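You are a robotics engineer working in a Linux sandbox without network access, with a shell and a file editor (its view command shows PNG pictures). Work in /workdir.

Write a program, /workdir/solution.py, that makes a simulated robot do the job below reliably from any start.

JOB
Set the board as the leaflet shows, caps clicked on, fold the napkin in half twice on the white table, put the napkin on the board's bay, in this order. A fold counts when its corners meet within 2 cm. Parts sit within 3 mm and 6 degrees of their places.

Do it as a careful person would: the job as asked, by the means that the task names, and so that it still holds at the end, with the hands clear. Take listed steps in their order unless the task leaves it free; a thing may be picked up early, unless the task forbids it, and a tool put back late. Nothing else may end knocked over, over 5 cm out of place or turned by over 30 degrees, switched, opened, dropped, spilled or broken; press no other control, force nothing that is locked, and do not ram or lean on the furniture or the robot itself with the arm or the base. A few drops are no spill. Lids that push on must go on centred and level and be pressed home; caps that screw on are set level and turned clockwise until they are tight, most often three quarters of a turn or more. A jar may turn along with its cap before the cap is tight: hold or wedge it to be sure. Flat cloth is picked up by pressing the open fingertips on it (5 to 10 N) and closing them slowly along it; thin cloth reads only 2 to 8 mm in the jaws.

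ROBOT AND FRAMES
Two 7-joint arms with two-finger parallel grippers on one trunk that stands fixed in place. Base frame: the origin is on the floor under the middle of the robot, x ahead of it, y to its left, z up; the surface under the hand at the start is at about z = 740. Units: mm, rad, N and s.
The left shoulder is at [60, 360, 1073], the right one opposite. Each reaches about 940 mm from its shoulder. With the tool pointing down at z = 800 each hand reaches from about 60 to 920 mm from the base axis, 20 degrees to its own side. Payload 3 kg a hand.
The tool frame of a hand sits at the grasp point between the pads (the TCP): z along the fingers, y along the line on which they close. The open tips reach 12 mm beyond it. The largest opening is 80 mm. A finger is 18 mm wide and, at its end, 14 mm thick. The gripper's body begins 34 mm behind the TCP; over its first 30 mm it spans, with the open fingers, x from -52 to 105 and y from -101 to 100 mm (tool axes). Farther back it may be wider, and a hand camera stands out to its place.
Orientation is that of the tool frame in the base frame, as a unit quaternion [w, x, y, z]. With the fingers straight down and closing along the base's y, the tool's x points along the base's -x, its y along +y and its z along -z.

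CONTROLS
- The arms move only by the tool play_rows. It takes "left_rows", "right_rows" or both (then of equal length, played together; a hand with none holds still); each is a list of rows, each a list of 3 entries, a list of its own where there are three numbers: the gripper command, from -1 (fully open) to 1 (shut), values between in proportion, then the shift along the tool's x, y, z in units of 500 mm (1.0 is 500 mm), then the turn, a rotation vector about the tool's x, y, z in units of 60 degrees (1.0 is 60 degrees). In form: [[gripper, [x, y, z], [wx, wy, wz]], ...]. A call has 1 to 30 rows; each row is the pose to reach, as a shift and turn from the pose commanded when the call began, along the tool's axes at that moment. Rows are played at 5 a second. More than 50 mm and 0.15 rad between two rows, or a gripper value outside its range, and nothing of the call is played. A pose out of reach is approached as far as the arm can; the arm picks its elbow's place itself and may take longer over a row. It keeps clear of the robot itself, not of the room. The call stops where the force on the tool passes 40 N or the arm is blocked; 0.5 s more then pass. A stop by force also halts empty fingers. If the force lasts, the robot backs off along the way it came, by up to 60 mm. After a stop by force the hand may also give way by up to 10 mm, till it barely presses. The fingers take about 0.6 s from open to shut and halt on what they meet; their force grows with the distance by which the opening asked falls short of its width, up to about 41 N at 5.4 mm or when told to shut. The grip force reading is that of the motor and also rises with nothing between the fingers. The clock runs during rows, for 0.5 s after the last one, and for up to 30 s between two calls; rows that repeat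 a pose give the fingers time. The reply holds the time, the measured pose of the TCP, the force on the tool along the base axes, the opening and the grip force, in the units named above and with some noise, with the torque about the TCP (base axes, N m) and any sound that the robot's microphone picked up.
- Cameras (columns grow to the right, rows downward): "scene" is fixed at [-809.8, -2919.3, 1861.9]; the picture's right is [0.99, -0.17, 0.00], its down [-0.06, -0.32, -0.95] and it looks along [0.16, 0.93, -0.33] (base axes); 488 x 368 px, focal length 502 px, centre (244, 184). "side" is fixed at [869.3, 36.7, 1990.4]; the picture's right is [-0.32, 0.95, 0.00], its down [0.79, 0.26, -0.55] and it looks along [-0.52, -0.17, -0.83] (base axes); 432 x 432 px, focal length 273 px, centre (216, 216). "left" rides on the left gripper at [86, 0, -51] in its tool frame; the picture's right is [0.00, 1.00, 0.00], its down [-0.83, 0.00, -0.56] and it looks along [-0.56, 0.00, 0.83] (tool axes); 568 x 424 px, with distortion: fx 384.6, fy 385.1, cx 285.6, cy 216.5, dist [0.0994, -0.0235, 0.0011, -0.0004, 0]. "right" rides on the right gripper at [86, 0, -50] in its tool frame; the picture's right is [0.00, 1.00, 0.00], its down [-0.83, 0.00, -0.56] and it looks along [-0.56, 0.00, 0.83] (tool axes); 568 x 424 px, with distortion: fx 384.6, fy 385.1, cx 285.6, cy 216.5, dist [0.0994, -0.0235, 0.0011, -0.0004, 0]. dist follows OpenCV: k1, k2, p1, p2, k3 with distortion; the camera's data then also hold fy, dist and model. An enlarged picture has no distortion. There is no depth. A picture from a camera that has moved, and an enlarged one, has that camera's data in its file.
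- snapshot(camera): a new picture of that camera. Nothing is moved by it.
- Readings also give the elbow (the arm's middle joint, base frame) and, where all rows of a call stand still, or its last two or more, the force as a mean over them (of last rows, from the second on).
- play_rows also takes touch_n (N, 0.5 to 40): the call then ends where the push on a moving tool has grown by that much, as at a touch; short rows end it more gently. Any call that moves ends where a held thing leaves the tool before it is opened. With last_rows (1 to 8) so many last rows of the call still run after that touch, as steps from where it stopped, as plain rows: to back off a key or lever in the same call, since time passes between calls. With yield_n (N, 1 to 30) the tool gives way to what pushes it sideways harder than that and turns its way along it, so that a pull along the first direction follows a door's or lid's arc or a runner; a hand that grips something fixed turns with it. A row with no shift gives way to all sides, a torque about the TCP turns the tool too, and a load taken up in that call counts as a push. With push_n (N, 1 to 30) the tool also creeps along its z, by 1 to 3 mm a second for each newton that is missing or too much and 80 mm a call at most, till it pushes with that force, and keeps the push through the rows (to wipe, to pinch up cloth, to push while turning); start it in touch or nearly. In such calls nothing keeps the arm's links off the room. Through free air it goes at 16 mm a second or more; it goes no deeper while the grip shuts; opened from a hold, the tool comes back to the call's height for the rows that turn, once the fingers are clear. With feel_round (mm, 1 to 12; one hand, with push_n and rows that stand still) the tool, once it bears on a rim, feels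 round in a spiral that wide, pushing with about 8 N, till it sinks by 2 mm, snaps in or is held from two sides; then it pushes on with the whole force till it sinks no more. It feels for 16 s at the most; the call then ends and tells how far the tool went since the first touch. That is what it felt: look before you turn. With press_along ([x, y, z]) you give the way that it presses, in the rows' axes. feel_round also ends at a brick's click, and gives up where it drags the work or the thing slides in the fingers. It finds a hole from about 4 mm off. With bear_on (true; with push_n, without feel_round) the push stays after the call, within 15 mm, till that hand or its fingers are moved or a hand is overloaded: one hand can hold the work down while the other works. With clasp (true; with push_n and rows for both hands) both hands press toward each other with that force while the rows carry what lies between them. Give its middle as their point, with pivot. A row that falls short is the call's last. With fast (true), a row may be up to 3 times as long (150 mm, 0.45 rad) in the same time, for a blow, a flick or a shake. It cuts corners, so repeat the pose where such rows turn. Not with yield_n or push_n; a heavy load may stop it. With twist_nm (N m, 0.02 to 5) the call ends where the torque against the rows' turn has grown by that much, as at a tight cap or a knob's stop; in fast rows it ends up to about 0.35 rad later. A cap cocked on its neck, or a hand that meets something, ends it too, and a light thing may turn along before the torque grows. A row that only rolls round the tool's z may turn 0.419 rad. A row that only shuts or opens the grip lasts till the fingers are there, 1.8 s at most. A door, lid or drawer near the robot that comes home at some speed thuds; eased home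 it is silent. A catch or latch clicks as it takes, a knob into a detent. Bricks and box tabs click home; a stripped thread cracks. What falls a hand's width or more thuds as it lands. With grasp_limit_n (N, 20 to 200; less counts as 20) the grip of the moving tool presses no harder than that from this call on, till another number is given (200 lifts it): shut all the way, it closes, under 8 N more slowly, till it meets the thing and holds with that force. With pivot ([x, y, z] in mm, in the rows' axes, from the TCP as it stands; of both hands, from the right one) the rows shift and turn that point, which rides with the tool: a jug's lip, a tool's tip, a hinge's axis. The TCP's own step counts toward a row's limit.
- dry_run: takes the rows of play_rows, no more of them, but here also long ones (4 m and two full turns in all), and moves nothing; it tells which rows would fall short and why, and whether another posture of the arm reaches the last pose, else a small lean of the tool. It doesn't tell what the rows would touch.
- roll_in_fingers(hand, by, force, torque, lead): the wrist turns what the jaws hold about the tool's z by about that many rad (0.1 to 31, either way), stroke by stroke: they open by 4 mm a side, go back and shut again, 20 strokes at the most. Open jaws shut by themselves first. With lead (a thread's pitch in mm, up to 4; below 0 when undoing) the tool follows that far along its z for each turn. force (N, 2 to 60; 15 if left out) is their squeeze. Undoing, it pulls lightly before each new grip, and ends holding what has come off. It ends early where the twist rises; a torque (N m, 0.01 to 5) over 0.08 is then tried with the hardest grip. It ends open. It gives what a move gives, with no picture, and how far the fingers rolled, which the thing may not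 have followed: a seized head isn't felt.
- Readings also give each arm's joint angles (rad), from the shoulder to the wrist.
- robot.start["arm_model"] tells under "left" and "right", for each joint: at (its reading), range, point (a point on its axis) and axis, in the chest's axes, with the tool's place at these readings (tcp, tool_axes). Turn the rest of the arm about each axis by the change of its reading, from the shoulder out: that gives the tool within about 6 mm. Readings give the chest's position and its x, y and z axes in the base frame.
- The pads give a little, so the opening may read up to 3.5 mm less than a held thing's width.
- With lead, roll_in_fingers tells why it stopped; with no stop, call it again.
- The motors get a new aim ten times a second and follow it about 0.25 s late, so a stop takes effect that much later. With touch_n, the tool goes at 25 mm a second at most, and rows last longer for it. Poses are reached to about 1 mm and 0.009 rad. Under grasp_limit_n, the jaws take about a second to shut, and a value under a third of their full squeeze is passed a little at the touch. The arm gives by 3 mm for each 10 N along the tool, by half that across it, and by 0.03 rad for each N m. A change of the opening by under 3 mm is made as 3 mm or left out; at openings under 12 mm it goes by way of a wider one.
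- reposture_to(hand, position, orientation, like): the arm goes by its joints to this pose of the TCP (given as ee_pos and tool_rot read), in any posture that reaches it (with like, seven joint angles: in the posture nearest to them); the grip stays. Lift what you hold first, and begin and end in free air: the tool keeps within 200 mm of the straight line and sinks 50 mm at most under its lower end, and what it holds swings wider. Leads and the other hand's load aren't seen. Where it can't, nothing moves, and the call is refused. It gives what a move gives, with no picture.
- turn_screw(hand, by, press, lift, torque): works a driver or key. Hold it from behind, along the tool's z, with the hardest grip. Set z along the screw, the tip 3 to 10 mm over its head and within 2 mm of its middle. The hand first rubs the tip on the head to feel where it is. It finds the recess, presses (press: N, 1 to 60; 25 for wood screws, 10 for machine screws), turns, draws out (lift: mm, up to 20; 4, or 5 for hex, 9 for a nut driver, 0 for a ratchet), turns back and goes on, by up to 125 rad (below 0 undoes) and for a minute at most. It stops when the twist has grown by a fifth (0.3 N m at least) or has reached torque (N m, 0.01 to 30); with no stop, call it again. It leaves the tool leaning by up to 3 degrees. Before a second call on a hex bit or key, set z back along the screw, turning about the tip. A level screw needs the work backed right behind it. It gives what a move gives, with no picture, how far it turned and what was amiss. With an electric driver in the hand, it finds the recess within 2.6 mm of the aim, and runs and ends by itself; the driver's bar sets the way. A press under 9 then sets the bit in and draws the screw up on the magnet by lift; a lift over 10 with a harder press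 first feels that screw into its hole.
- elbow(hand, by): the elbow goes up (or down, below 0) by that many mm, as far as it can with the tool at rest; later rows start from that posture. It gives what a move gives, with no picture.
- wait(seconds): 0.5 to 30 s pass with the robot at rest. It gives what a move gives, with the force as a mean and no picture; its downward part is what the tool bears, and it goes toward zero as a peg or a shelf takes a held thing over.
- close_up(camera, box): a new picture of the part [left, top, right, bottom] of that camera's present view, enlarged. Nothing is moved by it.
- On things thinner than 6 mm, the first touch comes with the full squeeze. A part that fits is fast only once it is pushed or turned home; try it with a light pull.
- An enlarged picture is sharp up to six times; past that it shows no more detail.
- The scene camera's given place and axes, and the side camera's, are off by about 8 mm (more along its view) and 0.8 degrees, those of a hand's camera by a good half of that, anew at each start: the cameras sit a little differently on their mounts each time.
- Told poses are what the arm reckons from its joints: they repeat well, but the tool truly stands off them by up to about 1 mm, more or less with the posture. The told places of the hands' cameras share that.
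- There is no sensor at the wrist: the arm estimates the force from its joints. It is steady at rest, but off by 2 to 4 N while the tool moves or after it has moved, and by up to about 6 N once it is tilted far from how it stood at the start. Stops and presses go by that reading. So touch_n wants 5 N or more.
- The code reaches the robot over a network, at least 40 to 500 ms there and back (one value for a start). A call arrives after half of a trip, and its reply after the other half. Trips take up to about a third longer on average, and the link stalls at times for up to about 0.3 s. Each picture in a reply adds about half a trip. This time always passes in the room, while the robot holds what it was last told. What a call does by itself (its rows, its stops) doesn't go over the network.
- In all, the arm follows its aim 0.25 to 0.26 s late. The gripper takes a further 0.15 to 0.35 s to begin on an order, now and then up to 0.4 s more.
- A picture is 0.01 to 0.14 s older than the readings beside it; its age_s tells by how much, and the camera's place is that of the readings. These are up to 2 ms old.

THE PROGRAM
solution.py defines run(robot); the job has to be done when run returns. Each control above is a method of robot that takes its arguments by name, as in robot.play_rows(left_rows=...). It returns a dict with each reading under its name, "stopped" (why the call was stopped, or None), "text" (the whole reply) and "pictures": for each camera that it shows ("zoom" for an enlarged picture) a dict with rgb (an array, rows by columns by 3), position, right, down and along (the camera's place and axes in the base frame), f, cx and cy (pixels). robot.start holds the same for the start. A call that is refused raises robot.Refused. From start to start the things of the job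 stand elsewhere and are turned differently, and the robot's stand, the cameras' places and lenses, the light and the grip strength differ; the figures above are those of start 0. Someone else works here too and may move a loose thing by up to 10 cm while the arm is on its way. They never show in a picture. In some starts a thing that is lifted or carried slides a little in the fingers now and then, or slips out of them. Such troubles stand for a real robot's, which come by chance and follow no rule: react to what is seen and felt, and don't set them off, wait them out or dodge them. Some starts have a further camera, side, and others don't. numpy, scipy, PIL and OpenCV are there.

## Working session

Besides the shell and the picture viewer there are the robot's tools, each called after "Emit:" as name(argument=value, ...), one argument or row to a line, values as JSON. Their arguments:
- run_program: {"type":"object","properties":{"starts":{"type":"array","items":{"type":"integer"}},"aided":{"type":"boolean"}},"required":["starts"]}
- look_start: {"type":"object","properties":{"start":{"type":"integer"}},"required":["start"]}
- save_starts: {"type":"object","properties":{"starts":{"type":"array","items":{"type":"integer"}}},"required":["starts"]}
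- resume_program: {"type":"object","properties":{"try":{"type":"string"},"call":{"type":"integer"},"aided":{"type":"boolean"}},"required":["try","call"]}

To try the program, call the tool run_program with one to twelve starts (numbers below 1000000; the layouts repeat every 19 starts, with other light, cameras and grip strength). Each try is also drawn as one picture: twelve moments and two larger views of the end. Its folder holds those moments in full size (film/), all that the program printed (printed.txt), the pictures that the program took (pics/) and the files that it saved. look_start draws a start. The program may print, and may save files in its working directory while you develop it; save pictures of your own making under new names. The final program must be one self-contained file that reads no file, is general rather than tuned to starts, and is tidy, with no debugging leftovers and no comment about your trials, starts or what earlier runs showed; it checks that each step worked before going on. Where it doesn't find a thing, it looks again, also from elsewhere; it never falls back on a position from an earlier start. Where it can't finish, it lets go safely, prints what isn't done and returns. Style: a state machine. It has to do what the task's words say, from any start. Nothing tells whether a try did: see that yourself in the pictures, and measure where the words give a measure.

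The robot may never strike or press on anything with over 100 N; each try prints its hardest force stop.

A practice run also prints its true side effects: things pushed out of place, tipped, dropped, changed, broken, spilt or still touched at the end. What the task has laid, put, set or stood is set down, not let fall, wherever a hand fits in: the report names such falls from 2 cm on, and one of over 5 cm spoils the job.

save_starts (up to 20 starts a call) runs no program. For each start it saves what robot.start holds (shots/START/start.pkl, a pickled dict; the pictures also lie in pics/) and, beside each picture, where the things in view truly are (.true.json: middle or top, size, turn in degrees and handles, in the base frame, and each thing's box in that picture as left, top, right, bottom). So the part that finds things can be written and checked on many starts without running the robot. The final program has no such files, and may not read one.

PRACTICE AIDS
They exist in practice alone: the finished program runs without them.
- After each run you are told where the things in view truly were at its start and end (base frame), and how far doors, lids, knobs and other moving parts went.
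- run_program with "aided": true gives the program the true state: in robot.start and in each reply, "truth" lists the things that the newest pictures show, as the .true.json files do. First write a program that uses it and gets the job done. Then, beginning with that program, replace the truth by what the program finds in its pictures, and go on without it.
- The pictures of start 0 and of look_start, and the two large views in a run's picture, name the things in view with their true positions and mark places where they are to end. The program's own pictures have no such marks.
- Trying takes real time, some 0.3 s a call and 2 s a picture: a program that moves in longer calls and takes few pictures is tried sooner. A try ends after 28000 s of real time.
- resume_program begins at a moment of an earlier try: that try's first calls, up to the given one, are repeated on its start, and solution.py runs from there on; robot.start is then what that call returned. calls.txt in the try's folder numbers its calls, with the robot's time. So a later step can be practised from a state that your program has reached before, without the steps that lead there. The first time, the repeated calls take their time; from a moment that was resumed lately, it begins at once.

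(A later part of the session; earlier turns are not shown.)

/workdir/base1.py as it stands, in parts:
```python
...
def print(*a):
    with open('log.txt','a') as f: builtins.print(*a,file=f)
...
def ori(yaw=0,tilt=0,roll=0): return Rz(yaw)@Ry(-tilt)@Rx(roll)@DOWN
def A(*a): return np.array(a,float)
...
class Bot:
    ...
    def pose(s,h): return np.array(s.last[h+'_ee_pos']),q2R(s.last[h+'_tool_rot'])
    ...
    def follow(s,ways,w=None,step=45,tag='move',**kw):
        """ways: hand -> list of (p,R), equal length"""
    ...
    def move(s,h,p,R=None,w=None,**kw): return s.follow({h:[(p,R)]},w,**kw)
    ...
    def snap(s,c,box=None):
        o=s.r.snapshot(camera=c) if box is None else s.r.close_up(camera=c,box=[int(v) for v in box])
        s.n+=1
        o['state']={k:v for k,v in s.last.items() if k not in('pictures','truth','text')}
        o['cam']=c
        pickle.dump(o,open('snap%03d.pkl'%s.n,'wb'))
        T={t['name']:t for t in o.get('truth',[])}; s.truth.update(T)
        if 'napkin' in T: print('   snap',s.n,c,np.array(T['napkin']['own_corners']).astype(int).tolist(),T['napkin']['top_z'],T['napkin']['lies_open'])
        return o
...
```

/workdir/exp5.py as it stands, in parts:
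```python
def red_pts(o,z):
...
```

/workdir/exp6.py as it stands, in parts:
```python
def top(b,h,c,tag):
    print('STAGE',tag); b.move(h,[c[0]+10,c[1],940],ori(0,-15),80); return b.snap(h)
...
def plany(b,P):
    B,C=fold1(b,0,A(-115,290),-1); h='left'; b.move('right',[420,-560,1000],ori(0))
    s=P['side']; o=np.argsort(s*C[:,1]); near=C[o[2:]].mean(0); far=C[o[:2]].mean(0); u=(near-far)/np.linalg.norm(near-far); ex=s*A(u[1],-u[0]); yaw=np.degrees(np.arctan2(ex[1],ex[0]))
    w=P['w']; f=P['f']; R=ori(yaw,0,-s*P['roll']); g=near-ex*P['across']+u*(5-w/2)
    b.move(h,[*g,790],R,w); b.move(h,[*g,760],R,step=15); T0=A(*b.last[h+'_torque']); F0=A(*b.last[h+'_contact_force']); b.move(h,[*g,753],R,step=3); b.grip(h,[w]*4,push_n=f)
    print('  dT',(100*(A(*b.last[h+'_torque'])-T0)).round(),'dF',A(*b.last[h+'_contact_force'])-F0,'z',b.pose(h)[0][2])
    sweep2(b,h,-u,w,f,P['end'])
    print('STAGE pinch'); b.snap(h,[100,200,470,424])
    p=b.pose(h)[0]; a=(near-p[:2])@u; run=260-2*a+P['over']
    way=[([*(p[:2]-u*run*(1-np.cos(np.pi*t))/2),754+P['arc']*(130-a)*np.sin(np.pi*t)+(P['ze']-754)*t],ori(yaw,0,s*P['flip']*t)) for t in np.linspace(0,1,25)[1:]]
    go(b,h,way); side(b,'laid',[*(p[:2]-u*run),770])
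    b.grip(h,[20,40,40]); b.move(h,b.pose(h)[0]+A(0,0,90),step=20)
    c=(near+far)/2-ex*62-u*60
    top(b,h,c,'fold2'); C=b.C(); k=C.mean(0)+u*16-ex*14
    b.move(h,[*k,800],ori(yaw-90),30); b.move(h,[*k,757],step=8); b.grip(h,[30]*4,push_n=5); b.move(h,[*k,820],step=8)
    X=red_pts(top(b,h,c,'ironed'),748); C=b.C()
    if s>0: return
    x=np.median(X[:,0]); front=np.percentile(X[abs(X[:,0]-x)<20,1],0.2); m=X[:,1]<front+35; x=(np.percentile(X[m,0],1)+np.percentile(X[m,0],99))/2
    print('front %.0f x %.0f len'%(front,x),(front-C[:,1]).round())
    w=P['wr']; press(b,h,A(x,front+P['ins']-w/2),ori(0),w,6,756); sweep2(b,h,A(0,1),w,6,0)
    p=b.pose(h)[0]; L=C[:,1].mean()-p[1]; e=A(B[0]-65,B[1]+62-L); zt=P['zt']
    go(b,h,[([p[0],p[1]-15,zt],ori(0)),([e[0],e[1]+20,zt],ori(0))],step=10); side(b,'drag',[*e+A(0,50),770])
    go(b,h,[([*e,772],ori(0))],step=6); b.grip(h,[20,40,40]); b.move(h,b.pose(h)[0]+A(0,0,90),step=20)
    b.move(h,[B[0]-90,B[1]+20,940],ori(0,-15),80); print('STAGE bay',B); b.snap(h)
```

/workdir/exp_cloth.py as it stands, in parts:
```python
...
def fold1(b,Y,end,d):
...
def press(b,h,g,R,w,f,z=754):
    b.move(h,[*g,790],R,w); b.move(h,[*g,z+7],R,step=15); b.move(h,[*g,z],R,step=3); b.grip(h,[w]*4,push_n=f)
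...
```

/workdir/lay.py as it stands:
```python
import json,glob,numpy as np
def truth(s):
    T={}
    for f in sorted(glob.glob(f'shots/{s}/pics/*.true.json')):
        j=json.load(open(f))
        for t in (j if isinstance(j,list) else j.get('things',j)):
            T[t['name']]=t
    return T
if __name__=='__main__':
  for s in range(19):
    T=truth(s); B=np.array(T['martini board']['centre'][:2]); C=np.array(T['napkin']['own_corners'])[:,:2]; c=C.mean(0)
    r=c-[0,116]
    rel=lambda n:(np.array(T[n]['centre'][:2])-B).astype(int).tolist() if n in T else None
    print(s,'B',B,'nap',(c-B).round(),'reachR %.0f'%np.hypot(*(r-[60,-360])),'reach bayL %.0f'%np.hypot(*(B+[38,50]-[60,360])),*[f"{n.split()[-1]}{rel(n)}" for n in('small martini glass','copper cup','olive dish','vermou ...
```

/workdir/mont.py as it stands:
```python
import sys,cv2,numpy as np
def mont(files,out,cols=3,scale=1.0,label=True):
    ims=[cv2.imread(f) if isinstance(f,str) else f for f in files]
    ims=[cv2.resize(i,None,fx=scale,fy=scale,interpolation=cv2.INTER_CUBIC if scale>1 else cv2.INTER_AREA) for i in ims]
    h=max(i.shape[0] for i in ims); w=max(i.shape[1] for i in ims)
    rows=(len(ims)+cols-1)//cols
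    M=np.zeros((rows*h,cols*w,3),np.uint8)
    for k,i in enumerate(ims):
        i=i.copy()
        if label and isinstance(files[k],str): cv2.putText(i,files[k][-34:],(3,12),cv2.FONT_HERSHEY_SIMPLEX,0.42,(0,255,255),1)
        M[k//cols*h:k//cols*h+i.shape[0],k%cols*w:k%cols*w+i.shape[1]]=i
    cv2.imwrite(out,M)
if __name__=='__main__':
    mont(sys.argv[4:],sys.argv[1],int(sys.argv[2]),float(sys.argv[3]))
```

```bash
cd /workdir; python cl.py 023 0.5 | cut -c1-170
```

```text
== runs/023_start285
{'side': -1, 'w': 54, 'f': 8, 'roll': 1.5, 'across': 62, 'end': 0, 'over': 4, 'arc': 0.9, 'ze': 766, 'flip': 0, 'wr': 50, 'ins': 36, 'zt': 792}
  fold1       [[511,261,741],[512,0,741],[515,0,742],[509,259,742]] 757.0 0.53 spread 261 | 79.9/0.0 79.9/0.0
     dT [-18.  10. -27.] dF [-1.6  2.6  8. ] z 753.0
  pinch       [[511,256,741],[495,7,745],[498,3,743],[509,254,742]] 769.0 0.47 spread 253 | 11.2/29.1
  laid        [[511,257,741],[517,130,741],[468,176,766],[509,255,742]] 781.0 0.27 spread 127 | 10.9/29.1
  fold2       [[511,257,741],[517,129,742],[494,195,748],[509,255,742]] 781.0 0.28 spread 128 | 79.9/0.0
  ironed      [[511,257,741],[518,129,741],[490,194,747],[509,255,742]] 781.0 0.28 spread 128 | 79.9/0.1
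   front 114 x 454 len [-143.  -15.  -80. -141.]
  drag        [[521,-31,743],[510,-138,785],[500,-1,741],[518,-30,748]] 816.0 0.28 spread 144 | 2.0/29.0
  bay [ 515. -160.] [[519,-41,758],[508,-165,759],[498,-18,741],[516,-42,762]] 793.0 0.3 spread 148 | 79.9/0.0
== runs/023_start290
{'side': -1, 'w': 54, 'f': 8, 'roll': 1.5, 'across': 62, 'end': 4, 'over': 4, 'arc': 0.9, 'ze': 766, 'flip': 0, 'wr': 50, 'ins': 36, 'zt': 792}
  !! move t=14.9 r=40 stopped in row 3 (right hand): the held thing left the tool; the commanded pose is now the measured one r [530.2, -1.2, 776.5] F=[0.7, 1.2, -0.8] w=
  fold1       [[562,264,741],[564,3,741],[566,3,742],[560,262,742]] 756.0 0.53 spread 261 | 80.1/0.1 80.1/0.1
     dT [-10.  -8.  11.] dF [-2.7  2.3  7.7] z 753.3
  pinch       [[562,261,741],[548,11,745],[551,7,744],[559,259,742]] 769.0 0.48 spread 254 | 11.2/25.8
  laid        [[563,260,741],[569,136,741],[541,192,747],[558,258,742]] 778.0 0.29 spread 124 | 10.5/23.4
  fold2       [[563,260,741],[574,138,741],[539,194,743],[558,258,742]] 777.0 0.3 spread 122 | 80.1/0.0
  ironed      [[563,260,741],[574,138,741],[538,194,744],[558,258,742]] 777.0 0.3 spread 122 | 80.1/0.1
   front 118 x 502 len [-142.  -20.  -76. -140.]
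  !! sweep t=72.4 r=228 stopped in row 16 (left hand): the held thing left the tool; the commanded pose is now the measured one l [502.5, 146.8, 755.6] F=[-0.7, -0.1, 0.6
  drag        [[560,-28,744],[579,-137,754],[539,-53,791],[555,-27,755]] 795.0 0.27 spread 113 | 7.7/25.3
  bay [ 565. -160.] [[554,-32,764],[582,-143,758],[532,-96,767],[549,-38,772]] 789.0 0.29 spread 115 | 79.8/0.1
== runs/023_start291
{'side': -1, 'w': 54, 'f': 8, 'roll': 3, 'across': 62, 'end': 0, 'over': 4, 'arc': 0.9, 'ze': 766, 'flip': 0, 'wr': 50, 'ins': 36, 'zt': 792}
  !! move t=16.6 r=42 stopped in row 3 (right hand): the held thing left the tool; the commanded pose is now the measured one r [509.6, -19.0, 779.2] F=[-0.1, -0.2, -0.2]
  fold1       [[564,213,741],[563,-48,741],[565,-48,742],[559,212,742]] 757.0 0.53 spread 261 | 79.4/0.0 80.1/0.0
     dT [-21. -14. -19.] dF [-2.8  1.9  6.9] z 754.1
  pinch       [[560,219,741],[550,-16,750],[552,-33,741],[558,213,742]] 762.0 0.48 spread 252 | 2.8/6.1
  laid        [[560,219,741],[596,97,741],[539,137,745],[557,212,742]] 781.0 0.32 spread 127 | 2.4/4.7
  fold2       [[560,219,741],[594,93,741],[551,210,746],[557,211,742]] 775.0 0.33 spread 131 | 80.1/0.0
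  ironed      [[560,219,741],[594,93,741],[551,210,746],[557,211,742]] 775.0 0.33 spread 131 | 79.4/0.1
   front 55 x 509 len [-164.  -38. -155. -156.]
  drag        [[557,-88,765],[573,-194,765],[540,-100,770],[553,-98,769]] 800.0 0.3 spread 107 | 2.1/24.6
  bay [ 565. -210.] [[556,-102,770],[582,-221,757],[540,-111,766],[553,-110,766]] 786.0 0.32 spread 122 | 80.1/0.0
== runs/023_start302
{'side': -1, 'w': 54, 'f': 8, 'roll': 1.5, 'across': 62, 'end': 5, 'over': 4, 'arc': 0.9, 'ze': 766, 'flip': 0, 'wr': 58, 'ins': 44, 'zt': 792}
  fold1       [[511,211,741],[510,-50,741],[516,-48,742],[508,211,742]] 757.0 0.53 spread 261 | 80.0/0.1 80.0/0.0
     dT [-11. -17. -38.] dF [-2.7  3.3  6.6] z 753.0
  pinch       [[512,206,741],[488,-39,742],[501,-46,742],[509,206,742]] 777.0 0.46 spread 252 | 11.2/28.5
  !! move t=46.4 r=149 stopped in row 2 (left hand): the held thing left the tool; the commanded pose is now the measured one l [450.5, -5.1, 768.4] F=[0.6, -1.9, -0.9] w
  laid        [[512,206,741],[498,152,748],[504,153,757],[509,204,742]] 781.0 0.25 spread 56 | 4.2/0.2
  fold2       [[512,206,741],[503,206,762],[507,229,743],[509,204,742]] 765.0 0.29 spread 30 | 80.0/0.0
  ironed      [[513,207,741],[498,212,761],[508,229,741],[509,205,742]] 762.0 0.29 spread 28 | 80.0/0.2
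   front 88 x 449 len [-119. -124. -141. -117.]
  !! sweep t=77.4 r=240 stopped in row 16 (left hand): the held thing left the tool; the commanded pose is now the measured one l [448.8, 125.1, 754.9] F=[-0.1, -2.8, 0.6
  drag        [[515,-116,754],[513,-136,773],[520,-116,756],[512,-123,755]] 808.0 0.24 spread 28 | 3.2/10.1
  bay [ 515. -210.] [[516,-133,754],[515,-149,773],[521,-133,756],[513,-140,755]] 780.0 0.27 spread 25 | 79.8/0.0
== runs/023_start304
{'side': -1, 'w': 54, 'f': 8, 'roll': 0.7, 'across': 62, 'end': 3, 'over': 4, 'arc': 0.9, 'ze': 766, 'flip': 0, 'wr': 50, 'ins': 36, 'zt': 800}
  fold1       [[510,261,741],[512,1,741],[515,2,742],[507,260,742]] 757.0 0.53 spread 260 | 80.0/0.1 79.5/0.1
     dT [29. 17. -3.] dF [-1.2  0.8  7.3] z 753.3
  !! grip[3, 3] t=49.3 r=137 stopped in row 2 (left hand): the held thing left the tool; the commanded pose is now the measured one l [451.9, 41.8, 754.3] F=[-0.7, -1.5, 
  pinch       [[510,257,741],[492,6,741],[491,5,745],[508,255,742]] 766.0 0.47 spread 253 | 3.5/0.2
  laid        [[510,257,741],[497,196,745],[495,192,760],[507,254,742]] 778.0 0.24 spread 69 | 3.4/2.0
  fold2       [[510,257,741],[509,263,755],[506,281,741],[507,254,742]] 766.0 0.29 spread 27 | 80.0/0.0
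  ironed      [[510,257,741],[510,266,747],[506,281,741],[507,254,742]] 766.0 0.29 spread 27 | 79.7/0.1
   front 142 x 447 len [-115. -124. -139. -112.]
  drag        [[512,-81,754],[510,-85,760],[501,-59,765],[509,-85,755]] 812.0 0.23 spread 29 | 7.8/28.5
  bay [ 515. -160.] [[512,-87,754],[510,-94,762],[499,-64,754],[508,-92,755]] 784.0 0.28 spread 33 | 79.5/0.0
== runs/023_start309
{'side': -1, 'w': 54, 'f': 8, 'roll': 1.5, 'across': 62, 'end': 0, 'over': -2, 'arc': 0.9, 'ze': 766, 'flip': 30, 'wr': 50, 'ins': 36, 'zt': 792}
  fold1       [[562,262,741],[561,1,741],[566,1,742],[559,261,742]] 757.0 0.53 spread 261 | 80.1/0.2 80.1/0.1
     dT [-32.   4.   0.] dF [-3.3  1.4  7.5] z 753.4
  pinch       [[561,257,741],[543,7,741],[545,4,741],[559,256,742]] 766.0 0.47 spread 254 | 8.6/19.6
  laid        [[559,256,741],[550,193,755],[556,205,761],[555,253,742]] 779.0 0.26 spread 65 | 2.6/40.8
  fold2       [[559,269,741],[555,258,760],[555,281,743],[555,267,742]] 765.0 0.29 spread 29 | 79.8/0.0
  ironed      [[559,269,741],[555,263,753],[555,281,742],[555,267,742]] 765.0 0.29 spread 21 | 79.8/0.0
   front 135 x 500 len [-134. -128. -146. -132.]
  !! sweep t=84.5 r=269 stopped in row 16 (left hand): the held thing left the tool; the commanded pose is now the measured one l [500.1, 163.2, 755.3] F=[-0.2, 0.0, 1.8]
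  drag        [[572,-76,754],[570,-104,765],[571,-87,758],[568,-87,755]] 813.0 0.23 spread 30 | 2.6/5.6
  bay [ 565. -160.] [[574,-88,754],[573,-110,766],[575,-96,760],[570,-97,756]] 788.0 0.25 spread 25 | 79.8/0.0
== runs/023_start310
{'side': 1, 'w': 54, 'f': 8, 'roll': 1.5, 'across': 62, 'end': 4, 'over': 4, 'arc': 0.9, 'ze': 766, 'flip': 0, 'wr': 50, 'ins': 36, 'zt': 792}
  fold1       [[563,213,741],[561,-47,741],[565,-48,742],[559,212,742]] 756.0 0.53 spread 261 | 80.0/0.0 80.0/0.2
     dT [ 10.  16. -11.] dF [-1.8 -0.1  8.2] z 753.0
  pinch       [[558,190,744],[561,-46,741],[565,-46,742],[551,190,765]] 766.0 0.48 spread 238 | 5.8/8.2
  laid        [[561,7,745],[561,-44,741],[565,-44,742],[556,13,758]] 777.0 0.26 spread 60 | 5.4/6.0
  fold2       [[565,-43,757],[561,-44,741],[566,-44,742],[559,-55,741]] 763.0 0.27 spread 21 | 80.0/0.0
  ironed      [[565,-47,749],[562,-44,741],[566,-44,742],[560,-54,741]] 764.0 0.27 spread 12 | 80.0/0.1
== runs/023_start321
{'side': -1, 'w': 54, 'f': 8, 'roll': 1.5, 'across': 45, 'end': 0, 'over': 4, 'arc': 0.9, 'ze': 766, 'flip': 0, 'wr': 58, 'ins': 44, 'zt': 792}
  fold1       [[512,210,741],[509,-50,741],[515,-49,741],[510,210,742]] 757.0 0.53 spread 260 | 80.0/0.0 80.0/0.1
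     dT [-15.  -5. -19.] dF [-3.   2.4  9.6] z 753.0
  pinch       [[514,206,741],[500,-24,741],[502,-35,741],[511,206,742]] 765.0 0.48 spread 241 | 8.0/27.7
  laid        [[514,206,741],[504,160,749],[510,163,760],[512,206,742]] 783.0 0.24 spread 48 | 2.9/13.0
  fold2       [[514,206,741],[499,183,762],[506,234,741],[512,206,742]] 775.0 0.27 spread 56 | 79.7/0.1
  ironed      [[514,206,741],[500,186,759],[507,234,741],[512,206,742]] 777.0 0.28 spread 52 | 79.7/0.0
   front 81 x 454 len [-125. -105. -153. -125.]
  drag        [[499,-117,754],[470,-149,762],[478,-92,769],[494,-119,755]] 811.0 0.23 spread 58 | 2.6/28.1
  bay [ 515. -210.] [[502,-132,754],[472,-156,767],[484,-109,765],[498,-134,755]] 793.0 0.26 spread 49 | 79.7/0.0
```

View /workdir/v/a.png

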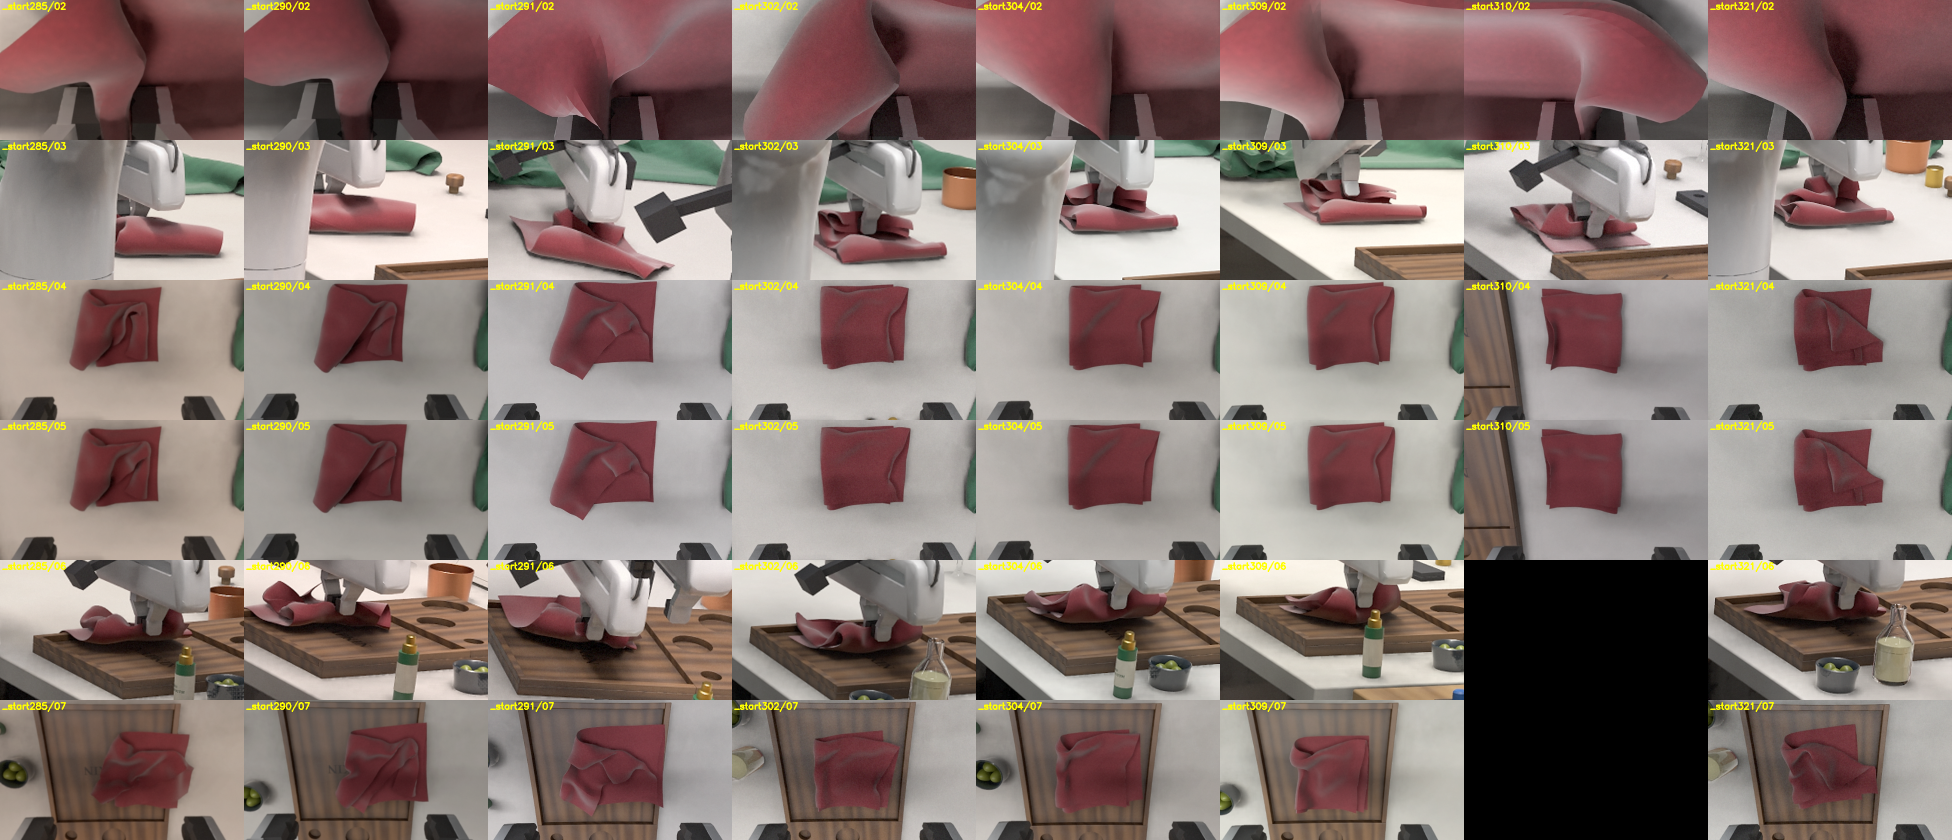

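```bash
cd /workdir
python - <<'E'
import re
s=open('exp6.py').read()
s=s.replace("B,C=fold1(b,0,A(-115,290),-1); h='left'","d=P['d']; B,C=fold1(b,0,A(-55+62*d,290),d); h='left'")
s=s.replace("ex=s*A(u[1],-u[0]); yaw=np.degrees(np.arctan2(ex[1],ex[0]))","ex=s*A(u[1],-u[0]); yaw=np.degrees(np.arctan2(ex[1],ex[0])); ex=-d*ex")
s=s.replace("    if s>0: return\n","""    if s>0:
        k=C.mean(0)+u*62-ex*58; b.move(h,[*k,820],ori(-90),60); press(b,h,k,ori(-90),60,8,757); p=b.pose(h)[0]
        for y in (0,90): b.follow({h:[(b.pose(h)[0],ori(y))]},push_n=8)
        b.move(h,[*k,830]); X=red_pts(top(b,h,k,'turned'),748); C=b.C()
""")
open('exp6.py','w').write(s)
from lay import *
for s in range(19):
    C=np.array(truth(s)['napkin']['own_corners'])[:,:2]; print(s,np.sign(C-C.mean(0)).astype(int).tolist(),end='; ')
E
cat > par.py <<'E'
Z=dict(fn=plany,d=1,side=-1,w=54,f=8,roll=1.5,across=62,end=4,over=2,arc=0.9,ze=766,flip=0,wr=48,ins=34,zt=792)
PARAMS={323:Z,328:{**Z,'roll':0},329:{**Z,'flip':30,'over':-2},340:{**Z,'across':75,'roll':0.7},342:{**Z,'side':1},347:{**Z,'d':-1,'side':1},348:{**Z,'d':-1,'side':1,'flip':30,'over':-2},359:{**Z,'d':-1,'side':1,'w':50,'roll':0.7}}
E
cat base1.py exp_cloth.py exp5.py exp6.py par.py > solution.py
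```

```text
0 [[-1, 1], [-1, -1], [1, -1], [1, 1]]; 1 [[-1, 1], [-1, -1], [1, -1], [1, 1]]; 2 [[-1, 1], [-1, -1], [1, -1], [1, 1]]; 3 [[-1, 1], [-1, -1], [1, -1], [1, 1]]; 4 [[-1, 1], [-1, -1], [1, -1], [1, 1]]; 5 [[-1, 1], [-1, -1], [1, -1], [1, 1]]; 6 [[-1, 1], [-1, -1], [1, -1], [1, 1]]; 7 [[-1, 1], [-1, -1], [1, -1], [1, 1]]; 8 [[-1, 1], [-1, -1], [1, -1], [1, 1]]; 9 [[-1, 1], [-1, -1], [1, -1], [1, 1]]; 10 [[-1, 1], [-1, -1], [1, -1], [1, 1]]; 11 [[-1, 1], [-1, -1], [1, -1], [1, 1]]; 12 [[-1, 1], [-1, -1], [1, -1], [1, 1]]; 13 [[-1, 1], [-1, -1], [1, -1], [1, 1]]; 14 [[-1, 1], [-1, -1], [1, -1], [1, 1]]; 15 [[-1, 1], [-1, -1], [1, -1], [1, 1]]; 16 [[-1, 1], [-1, -1], [1, -1], [1, 1]]; 17 [[-1, 1], [-1, -1], [1, -1], [1, 1]]; 18 [[-1, 1], [-1, -1], [1, -1], [1, 1]]; 
```

Emit:
run_program(
  starts=[323,328,329,340,342,347,348,359],
  aided=true,
)

```text
start 323: the program ran to its end; ended at 114 s after 48 calls; force stops 0; side effects: none; picture: runs/024_start323/film.png
truly, at the start (base frame, mm): small martini glass middle [675.0, 222.0, 796.0], turned 63.0 degrees; copper cup middle [652.0, -3.0, 761.0], turned 176.0 degrees; olive dish middle [451.0, -311.0, 753.0], turned 174.0 degrees; vermouth atomiser middle [384.0, -330.0, 778.0], turned -99.0 degrees; small carafe middle [777.0, -339.0, 784.0], turned -33.0 degrees; carafe stopper middle [765.0, 179.0, 752.0], turned 30.0 degrees; atomiser cap middle [721.0, -190.0, 752.0], turned -12.0 degrees; napkin middle [478.0, 105.0, 740.0], its own corners [[345.0, 241.0, 741.0], [341.0, -19.0, 742.0], [604.0, -26.0, 741.0], [608.0, 234.0, 741.0]], 100% lying open; white table top [675.0, 410.0, 740.0], turned 90.0 degrees; board's bay top [450.0, -160.0, 753.0], turned -90.0 degrees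; plum bitters bottle middle [607.0, -495.0, 792.0], turned 12.0 degrees; lemon bitters bottle middle [525.0, -495.0, 792.0], turned 12.0 degrees; orange bitters bottle middle [690.0, -495.0, 792.0], turned 0.0 degrees; martini board middle [515.0, -160.0, 751.0], turned -90.0 degrees; small holder middle [660.0, 104.0, 746.0], turned -90.0 degrees; leaflet middle [927.0, -136.0, 873.0], turned -91.0 degrees
truly, at the end (base frame, mm): small martini glass middle [675.0, 222.0, 796.0], turned 63.0 degrees; copper cup middle [652.0, -3.0, 761.0], turned 176.0 degrees; olive dish middle [451.0, -311.0, 753.0], turned 174.0 degrees; vermouth atomiser middle [384.0, -330.0, 778.0], turned -99.0 degrees; small carafe middle [777.0, -339.0, 784.0], turned -33.0 degrees; napkin middle [450.0, -149.0, 757.0], its own corners [[377.0, -109.0, 755.0], [390.0, -73.0, 754.0], [385.0, -91.0, 759.0], [385.0, -113.0, 754.0]], 30% lying open; white table top [675.0, 410.0, 740.0], turned 90.0 degrees; board's bay top [450.0, -160.0, 753.0], turned -90.0 degrees; martini board middle [515.0, -160.0, 751.0], turned -90.0 degrees; green dasher middle [464.0, -570.0, 772.0], turned 90.0 degrees; red dust cap middle [412.0, -570.0, 757.0], turned 90.0 degrees; orange dasher middle [464.0, -520.0, 772.0], turned 90.0 degrees; blue dust cap middle [412.0, -520.0, 757.0], turned 90.0 degrees; purple dasher middle [464.0, -620.0, 772.0], turned 90.0 degrees; yellow dust cap middle [412.0, -620.0, 757.0], turned 90.0 degrees; lemon bitters bottle middle [525.0, -495.0, 792.0], turned 12.0 degrees

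start 328: the program ran to its end; ended at 103 s after 48 calls; force stops 0; side effects: none; picture: runs/024_start328/film.png
truly, at the start (base frame, mm): small martini glass middle [817.0, 171.0, 796.0], turned 115.0 degrees; copper cup middle [769.0, -1.0, 761.0], turned -139.0 degrees; olive dish middle [547.0, -333.0, 753.0], turned -118.0 degrees; vermouth atomiser middle [438.0, -355.0, 778.0], turned -178.0 degrees; small carafe middle [777.0, -99.0, 784.0], turned 155.0 degrees; carafe stopper middle [727.0, 289.0, 752.0], turned 71.0 degrees; atomiser cap middle [782.0, 162.0, 752.0], turned 30.0 degrees; napkin middle [517.0, 113.0, 740.0], its own corners [[362.0, 224.0, 741.0], [402.0, -32.0, 742.0], [662.0, 5.0, 741.0], [622.0, 262.0, 741.0]], 100% lying open; white table top [725.0, 410.0, 740.0], turned 90.0 degrees; board's bay top [500.0, -160.0, 753.0], turned -90.0 degrees; small holder middle [717.0, 124.0, 746.0], turned -83.0 degrees; lemon bitters bottle middle [575.0, -495.0, 792.0], turned 12.0 degrees; martini board middle [565.0, -160.0, 751.0], turned -90.0 degrees; plum bitters bottle middle [657.0, -495.0, 792.0], turned 12.0 degrees; orange dasher middle [514.0, -520.0, 772.0], turned 90.0 degrees; orange bitters bottle middle [740.0, -495.0, 792.0], turned 0.0 degrees
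truly, at the end (base frame, mm): small martini glass middle [817.0, 171.0, 796.0], turned 115.0 degrees; copper cup middle [769.0, -1.0, 761.0], turned -139.0 degrees; olive dish middle [547.0, -333.0, 753.0], turned -118.0 degrees; vermouth atomiser middle [438.0, -355.0, 778.0], turned -178.0 degrees; small carafe middle [777.0, -99.0, 784.0], turned 155.0 degrees; atomiser cap middle [782.0, 162.0, 752.0], turned 30.0 degrees; napkin middle [486.0, -99.0, 761.0], its own corners [[413.0, -57.0, 767.0], [420.0, -111.0, 754.0], [425.0, -114.0, 755.0], [420.0, -61.0, 764.0]], 21% lying open; white table top [725.0, 410.0, 740.0], turned 90.0 degrees; board's bay top [500.0, -160.0, 753.0], turned -90.0 degrees; martini board middle [565.0, -160.0, 751.0], turned -90.0 degrees; red dust cap middle [462.0, -570.0, 757.0], turned 90.0 degrees; blue dust cap middle [462.0, -520.0, 757.0], turned 90.0 degrees; yellow dust cap middle [462.0, -620.0, 757.0], turned 90.0 degrees; green dasher middle [514.0, -570.0, 772.0], turned 90.0 degrees; orange dasher middle [514.0, -520.0, 772.0], turned 90.0 degrees; purple dasher middle [514.0, -620.0, 772.0], turned 90.0 degrees

start 329: the program ran to its end; ended at 112 s after 47 calls; force stops 0; side effects: none; picture: runs/024_start329/film.png
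truly, at the start (base frame, mm): small martini glass middle [814.0, 234.0, 796.0], turned 113.0 degrees; copper cup middle [731.0, -46.0, 761.0], turned 79.0 degrees; olive dish middle [473.0, -387.0, 753.0], turned 62.0 degrees; vermouth atomiser middle [561.0, -405.0, 778.0], turned 94.0 degrees; small carafe middle [714.0, -374.0, 784.0], turned -126.0 degrees; carafe stopper middle [737.0, 184.0, 752.0], turned 158.0 degrees; atomiser cap middle [798.0, 13.0, 752.0], turned -44.0 degrees; napkin middle [521.0, 96.0, 740.0], its own corners [[396.0, 239.0, 741.0], [377.0, -20.0, 742.0], [639.0, -42.0, 741.0], [658.0, 217.0, 741.0]], 100% lying open; white table top [725.0, 360.0, 740.0], turned 90.0 degrees; board's bay top [500.0, -210.0, 753.0], turned -90.0 degrees; lemon bitters bottle middle [575.0, -545.0, 792.0], turned 12.0 degrees; plum bitters bottle middle [657.0, -545.0, 792.0], turned 12.0 degrees; martini board middle [565.0, -210.0, 751.0], turned -90.0 degrees; orange bitters bottle middle [740.0, -545.0, 792.0], turned 0.0 degrees; small holder middle [710.0, 54.0, 746.0], turned -90.0 degrees; dasher holder middle [488.0, -695.0, 747.0], turned -90.0 degrees
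truly, at the end (base frame, mm): small martini glass middle [814.0, 234.0, 796.0], turned 113.0 degrees; copper cup middle [731.0, -46.0, 761.0], turned 79.0 degrees; olive dish middle [473.0, -387.0, 753.0], turned 62.0 degrees; vermouth atomiser middle [561.0, -405.0, 778.0], turned 94.0 degrees; small carafe middle [714.0, -374.0, 784.0], turned -126.0 degrees; carafe stopper middle [737.0, 184.0, 752.0], turned 158.0 degrees; napkin middle [507.0, -199.0, 757.0], its own corners [[445.0, -123.0, 754.0], [454.0, -141.0, 756.0], [455.0, -149.0, 764.0], [453.0, -122.0, 754.0]], 28% lying open; white table top [725.0, 360.0, 740.0], turned 90.0 degrees; board's bay top [500.0, -210.0, 753.0], turned -90.0 degrees; martini board middle [565.0, -210.0, 751.0], turned -90.0 degrees; blue dust cap middle [462.0, -570.0, 757.0], turned 90.0 degrees; red dust cap middle [462.0, -620.0, 757.0], turned 90.0 degrees; orange dasher middle [514.0, -570.0, 772.0], turned 90.0 degrees; green dasher middle [514.0, -620.0, 772.0], turned 90.0 degrees; lemon bitters bottle middle [575.0, -545.0, 792.0], turned 12.0 degrees; yellow dust cap middle [462.0, -670.0, 757.0], turned 90.0 degrees

start 340: the program ran to its end; ended at 95 s after 47 calls; force stops 0; side effects: none; picture: runs/024_start340/film.png
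truly, at the start (base frame, mm): small martini glass middle [758.0, 90.0, 796.0], turned 47.0 degrees; copper cup middle [646.0, 294.0, 761.0], turned 114.0 degrees; olive dish middle [359.0, -368.0, 753.0], turned 112.0 degrees; vermouth atomiser middle [708.0, -418.0, 778.0], turned 26.0 degrees; small carafe middle [433.0, -362.0, 784.0], turned 0.0 degrees; carafe stopper middle [641.0, 171.0, 752.0], turned 93.0 degrees; atomiser cap middle [642.0, 218.0, 752.0], turned 118.0 degrees; napkin middle [461.0, 66.0, 740.0], its own corners [[313.0, 186.0, 741.0], [340.0, -73.0, 742.0], [601.0, -49.0, 741.0], [575.0, 209.0, 741.0]], 100% lying open; white table top [675.0, 360.0, 740.0], turned 90.0 degrees; board's bay top [450.0, -210.0, 753.0], turned -90.0 degrees; lemon bitters bottle middle [525.0, -545.0, 792.0], turned 12.0 degrees; plum bitters bottle middle [607.0, -545.0, 792.0], turned 12.0 degrees; orange dasher middle [464.0, -570.0, 772.0], turned 90.0 degrees; small holder middle [660.0, 54.0, 746.0], turned -90.0 degrees; orange bitters bottle middle [690.0, -545.0, 792.0], turned 0.0 degrees; martini board middle [515.0, -210.0, 751.0], turned -90.0 degrees
truly, at the end (base frame, mm): small martini glass middle [758.0, 90.0, 796.0], turned 47.0 degrees; copper cup middle [646.0, 294.0, 761.0], turned 114.0 degrees; olive dish middle [359.0, -368.0, 753.0], turned 112.0 degrees; vermouth atomiser middle [708.0, -418.0, 778.0], turned 26.0 degrees; small carafe middle [433.0, -362.0, 784.0], turned 0.0 degrees; napkin middle [458.0, -196.0, 758.0], its own corners [[400.0, -134.0, 755.0], [425.0, -113.0, 764.0], [416.0, -127.0, 758.0], [409.0, -130.0, 754.0]], 27% lying open; board's bay top [450.0, -210.0, 753.0], turned -90.0 degrees; martini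 board middle [515.0, -210.0, 751.0], turned -90.0 degrees; orange dasher middle [464.0, -570.0, 772.0], turned 90.0 degrees; blue dust cap middle [412.0, -570.0, 757.0], turned 90.0 degrees; lemon bitters bottle middle [525.0, -545.0, 792.0], turned 12.0 degrees; green dasher middle [464.0, -620.0, 772.0], turned 90.0 degrees; red dust cap middle [412.0, -620.0, 757.0], turned 90.0 degrees; purple dasher middle [464.0, -670.0, 772.0], turned 90.0 degrees; yellow dust cap middle [412.0, -670.0, 757.0], turned 90.0 degrees; dasher holder middle [438.0, -695.0, 747.0], turned -90.0 degrees

start 342: the program ran to its end; ended at 107 s after 56 calls; force stops 0; side effects: none; picture: runs/024_start342/film.png
truly, at the start (base frame, mm): small martini glass middle [675.0, 222.0, 796.0], turned 63.0 degrees; copper cup middle [652.0, -3.0, 761.0], turned 176.0 degrees; olive dish middle [451.0, -311.0, 753.0], turned 174.0 degrees; vermouth atomiser middle [384.0, -330.0, 778.0], turned -99.0 degrees; small carafe middle [777.0, -339.0, 784.0], turned -33.0 degrees; carafe stopper middle [765.0, 179.0, 752.0], turned 30.0 degrees; atomiser cap middle [721.0, -190.0, 752.0], turned -12.0 degrees; napkin middle [478.0, 105.0, 740.0], its own corners [[345.0, 241.0, 741.0], [341.0, -19.0, 742.0], [604.0, -26.0, 741.0], [608.0, 234.0, 741.0]], 100% lying open; white table top [675.0, 410.0, 740.0], turned 90.0 degrees; board's bay top [450.0, -160.0, 753.0], turned -90.0 degrees; small holder middle [660.0, 104.0, 746.0], turned -90.0 degrees; lemon bitters bottle middle [525.0, -495.0, 792.0], turned 12.0 degrees; martini board middle [515.0, -160.0, 751.0], turned -90.0 degrees; plum bitters bottle middle [607.0, -495.0, 792.0], turned 12.0 degrees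; orange dasher middle [464.0, -520.0, 772.0], turned 90.0 degrees; green dasher middle [464.0, -570.0, 772.0], turned 90.0 degrees
truly, at the end (base frame, mm): small martini glass middle [675.0, 222.0, 796.0], turned 63.0 degrees; copper cup middle [652.0, -3.0, 761.0], turned 176.0 degrees; olive dish middle [451.0, -311.0, 753.0], turned 174.0 degrees; vermouth atomiser middle [384.0, -330.0, 778.0], turned -99.0 degrees; small carafe middle [777.0, -339.0, 784.0], turned -33.0 degrees; napkin middle [440.0, -128.0, 759.0], its own corners [[479.0, -46.0, 766.0], [503.0, -49.0, 767.0], [499.0, -49.0, 764.0], [506.0, -237.0, 754.0]], 35% lying open; white table top [675.0, 410.0, 740.0], turned 90.0 degrees; board's bay top [450.0, -160.0, 753.0], turned -90.0 degrees; martini board middle [515.0, -160.0, 751.0], turned -90.0 degrees; green dasher middle [464.0, -570.0, 772.0], turned 90.0 degrees; red dust cap middle [412.0, -570.0, 757.0], turned 90.0 degrees; orange dasher middle [464.0, -520.0, 772.0], turned 90.0 degrees; blue dust cap middle [412.0, -520.0, 757.0], turned 90.0 degrees; purple dasher middle [464.0, -620.0, 772.0], turned 90.0 degrees; yellow dust cap middle [412.0, -620.0, 757.0], turned 90.0 degrees; lemon bitters bottle middle [525.0, -495.0, 792.0], turned 12.0 degrees

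start 347: the program ran to its end; ended at 130 s after 56 calls; force stops 0; side effects: none; picture: runs/024_start347/film.png
truly, at the start (base frame, mm): small martini glass middle [817.0, 171.0, 796.0], turned 115.0 degrees; copper cup middle [769.0, -1.0, 761.0], turned -139.0 degrees; olive dish middle [547.0, -333.0, 753.0], turned -118.0 degrees; vermouth atomiser middle [438.0, -355.0, 778.0], turned -178.0 degrees; small carafe middle [777.0, -99.0, 784.0], turned 155.0 degrees; carafe stopper middle [727.0, 289.0, 752.0], turned 71.0 degrees; atomiser cap middle [782.0, 162.0, 752.0], turned 30.0 degrees; napkin middle [517.0, 113.0, 740.0], its own corners [[362.0, 224.0, 741.0], [402.0, -32.0, 742.0], [662.0, 5.0, 741.0], [622.0, 262.0, 741.0]], 100% lying open; white table top [725.0, 410.0, 740.0], turned 90.0 degrees; board's bay top [500.0, -160.0, 753.0], turned -90.0 degrees; martini board middle [565.0, -160.0, 751.0], turned -90.0 degrees; lemon bitters bottle middle [575.0, -495.0, 792.0], turned 12.0 degrees; plum bitters bottle middle [657.0, -495.0, 792.0], turned 12.0 degrees; orange bitters bottle middle [740.0, -495.0, 792.0], turned 0.0 degrees; small holder middle [717.0, 124.0, 746.0], turned -83.0 degrees; leaflet middle [937.0, -104.0, 873.0], turned -94.0 degrees
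truly, at the end (base frame, mm): small martini glass middle [817.0, 171.0, 796.0], turned 115.0 degrees; copper cup middle [769.0, -1.0, 761.0], turned -139.0 degrees; olive dish middle [547.0, -333.0, 753.0], turned -118.0 degrees; vermouth atomiser middle [438.0, -355.0, 778.0], turned -178.0 degrees; small carafe middle [777.0, -99.0, 784.0], turned 155.0 degrees; atomiser cap middle [782.0, 162.0, 752.0], turned 30.0 degrees; napkin middle [499.0, -144.0, 757.0], its own corners [[420.0, -108.0, 756.0], [438.0, -86.0, 754.0], [437.0, -87.0, 754.0], [439.0, -78.0, 754.0]], 28% lying open; white table top [725.0, 410.0, 740.0], turned 90.0 degrees; board's bay top [500.0, -160.0, 753.0], turned -90.0 degrees; martini board middle [565.0, -160.0, 751.0], turned -90.0 degrees; red dust cap middle [462.0, -570.0, 757.0], turned 90.0 degrees; blue dust cap middle [462.0, -520.0, 757.0], turned 90.0 degrees; yellow dust cap middle [462.0, -620.0, 757.0], turned 90.0 degrees; green dasher middle [514.0, -570.0, 772.0], turned 90.0 degrees; orange dasher middle [514.0, -520.0, 772.0], turned 90.0 degrees; purple dasher middle [514.0, -620.0, 772.0], turned 90.0 degrees

start 348: the program ran to its end; ended at 117 s after 57 calls; force stops 1, the hardest at 40 N; side effects: none; picture: runs/024_start348/film.png
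truly, at the start (base frame, mm): small martini glass middle [814.0, 234.0, 796.0], turned 113.0 degrees; copper cup middle [731.0, -46.0, 761.0], turned 79.0 degrees; olive dish middle [473.0, -387.0, 753.0], turned 62.0 degrees; vermouth atomiser middle [561.0, -405.0, 778.0], turned 94.0 degrees; small carafe middle [714.0, -374.0, 784.0], turned -126.0 degrees; carafe stopper middle [737.0, 184.0, 752.0], turned 158.0 degrees; atomiser cap middle [798.0, 13.0, 752.0], turned -44.0 degrees; napkin middle [521.0, 96.0, 740.0], its own corners [[396.0, 239.0, 741.0], [377.0, -20.0, 742.0], [639.0, -42.0, 741.0], [658.0, 217.0, 741.0]], 100% lying open; white table top [725.0, 360.0, 740.0], turned 90.0 degrees; board's bay top [500.0, -210.0, 753.0], turned -90.0 degrees; martini board middle [565.0, -210.0, 751.0], turned -90.0 degrees; small holder middle [710.0, 54.0, 746.0], turned -90.0 degrees; lemon bitters bottle middle [575.0, -545.0, 792.0], turned 12.0 degrees; orange dasher middle [514.0, -570.0, 772.0], turned 90.0 degrees; plum bitters bottle middle [657.0, -545.0, 792.0], turned 12.0 degrees; orange bitters bottle middle [740.0, -545.0, 792.0], turned 0.0 degrees
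truly, at the end (base frame, mm): small martini glass middle [814.0, 234.0, 796.0], turned 113.0 degrees; copper cup middle [731.0, -46.0, 761.0], turned 79.0 degrees; olive dish middle [473.0, -387.0, 753.0], turned 62.0 degrees; vermouth atomiser middle [561.0, -405.0, 778.0], turned 94.0 degrees; small carafe middle [714.0, -374.0, 784.0], turned -126.0 degrees; napkin middle [502.0, -199.0, 757.0], its own corners [[435.0, -155.0, 762.0], [448.0, -124.0, 754.0], [443.0, -126.0, 755.0], [445.0, -148.0, 755.0]], 29% lying open; white table top [725.0, 360.0, 740.0], turned 90.0 degrees; board's bay top [500.0, -210.0, 753.0], turned -90.0 degrees; martini board middle [565.0, -210.0, 751.0], turned -90.0 degrees; blue dust cap middle [462.0, -570.0, 757.0], turned 90.0 degrees; red dust cap middle [462.0, -620.0, 757.0], turned 90.0 degrees; orange dasher middle [514.0, -570.0, 772.0], turned 90.0 degrees; green dasher middle [514.0, -620.0, 772.0], turned 90.0 degrees; lemon bitters bottle middle [575.0, -545.0, 792.0], turned 12.0 degrees; yellow dust cap middle [462.0, -670.0, 757.0], turned 90.0 degrees; purple dasher middle [514.0, -670.0, 772.0], turned 90.0 degrees

start 359: the program ran to its end; ended at 111 s after 56 calls; force stops 0; side effects: none; picture: runs/024_start359/film.png
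truly, at the start (base frame, mm): small martini glass middle [758.0, 90.0, 796.0], turned 47.0 degrees; copper cup middle [646.0, 294.0, 761.0], turned 114.0 degrees; olive dish middle [359.0, -368.0, 753.0], turned 112.0 degrees; vermouth atomiser middle [708.0, -418.0, 778.0], turned 26.0 degrees; small carafe middle [433.0, -362.0, 784.0], turned 0.0 degrees; carafe stopper middle [641.0, 171.0, 752.0], turned 93.0 degrees; atomiser cap middle [642.0, 218.0, 752.0], turned 118.0 degrees; napkin middle [461.0, 66.0, 740.0], its own corners [[313.0, 186.0, 741.0], [340.0, -73.0, 742.0], [601.0, -49.0, 741.0], [575.0, 209.0, 741.0]], 100% lying open; white table top [675.0, 360.0, 740.0], turned 90.0 degrees; board's bay top [450.0, -210.0, 753.0], turned -90.0 degrees; martini board middle [515.0, -210.0, 751.0], turned -90.0 degrees; small holder middle [660.0, 54.0, 746.0], turned -90.0 degrees; lemon bitters bottle middle [525.0, -545.0, 792.0], turned 12.0 degrees; plum bitters bottle middle [607.0, -545.0, 792.0], turned 12.0 degrees; orange bitters bottle middle [690.0, -545.0, 792.0], turned 0.0 degrees
truly, at the end (base frame, mm): small martini glass middle [758.0, 90.0, 796.0], turned 47.0 degrees; copper cup middle [646.0, 294.0, 761.0], turned 114.0 degrees; olive dish middle [359.0, -368.0, 753.0], turned 112.0 degrees; vermouth atomiser middle [708.0, -418.0, 778.0], turned 26.0 degrees; small carafe middle [433.0, -362.0, 784.0], turned 0.0 degrees; atomiser cap middle [642.0, 218.0, 752.0], turned 118.0 degrees; napkin middle [449.0, -200.0, 757.0], its own corners [[375.0, -158.0, 756.0], [387.0, -142.0, 754.0], [386.0, -143.0, 754.0], [391.0, -133.0, 754.0]], 28% lying open; white table top [675.0, 360.0, 740.0], turned 90.0 degrees; board's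 bay top [450.0, -210.0, 753.0], turned -90.0 degrees; martini board middle [515.0, -210.0, 751.0], turned -90.0 degrees; orange dasher middle [464.0, -570.0, 772.0], turned 90.0 degrees; blue dust cap middle [412.0, -570.0, 757.0], turned 90.0 degrees; lemon bitters bottle middle [525.0, -545.0, 792.0], turned 12.0 degrees; green dasher middle [464.0, -620.0, 772.0], turned 90.0 degrees; red dust cap middle [412.0, -620.0, 757.0], turned 90.0 degrees; purple dasher middle [464.0, -670.0, 772.0], turned 90.0 degrees
```

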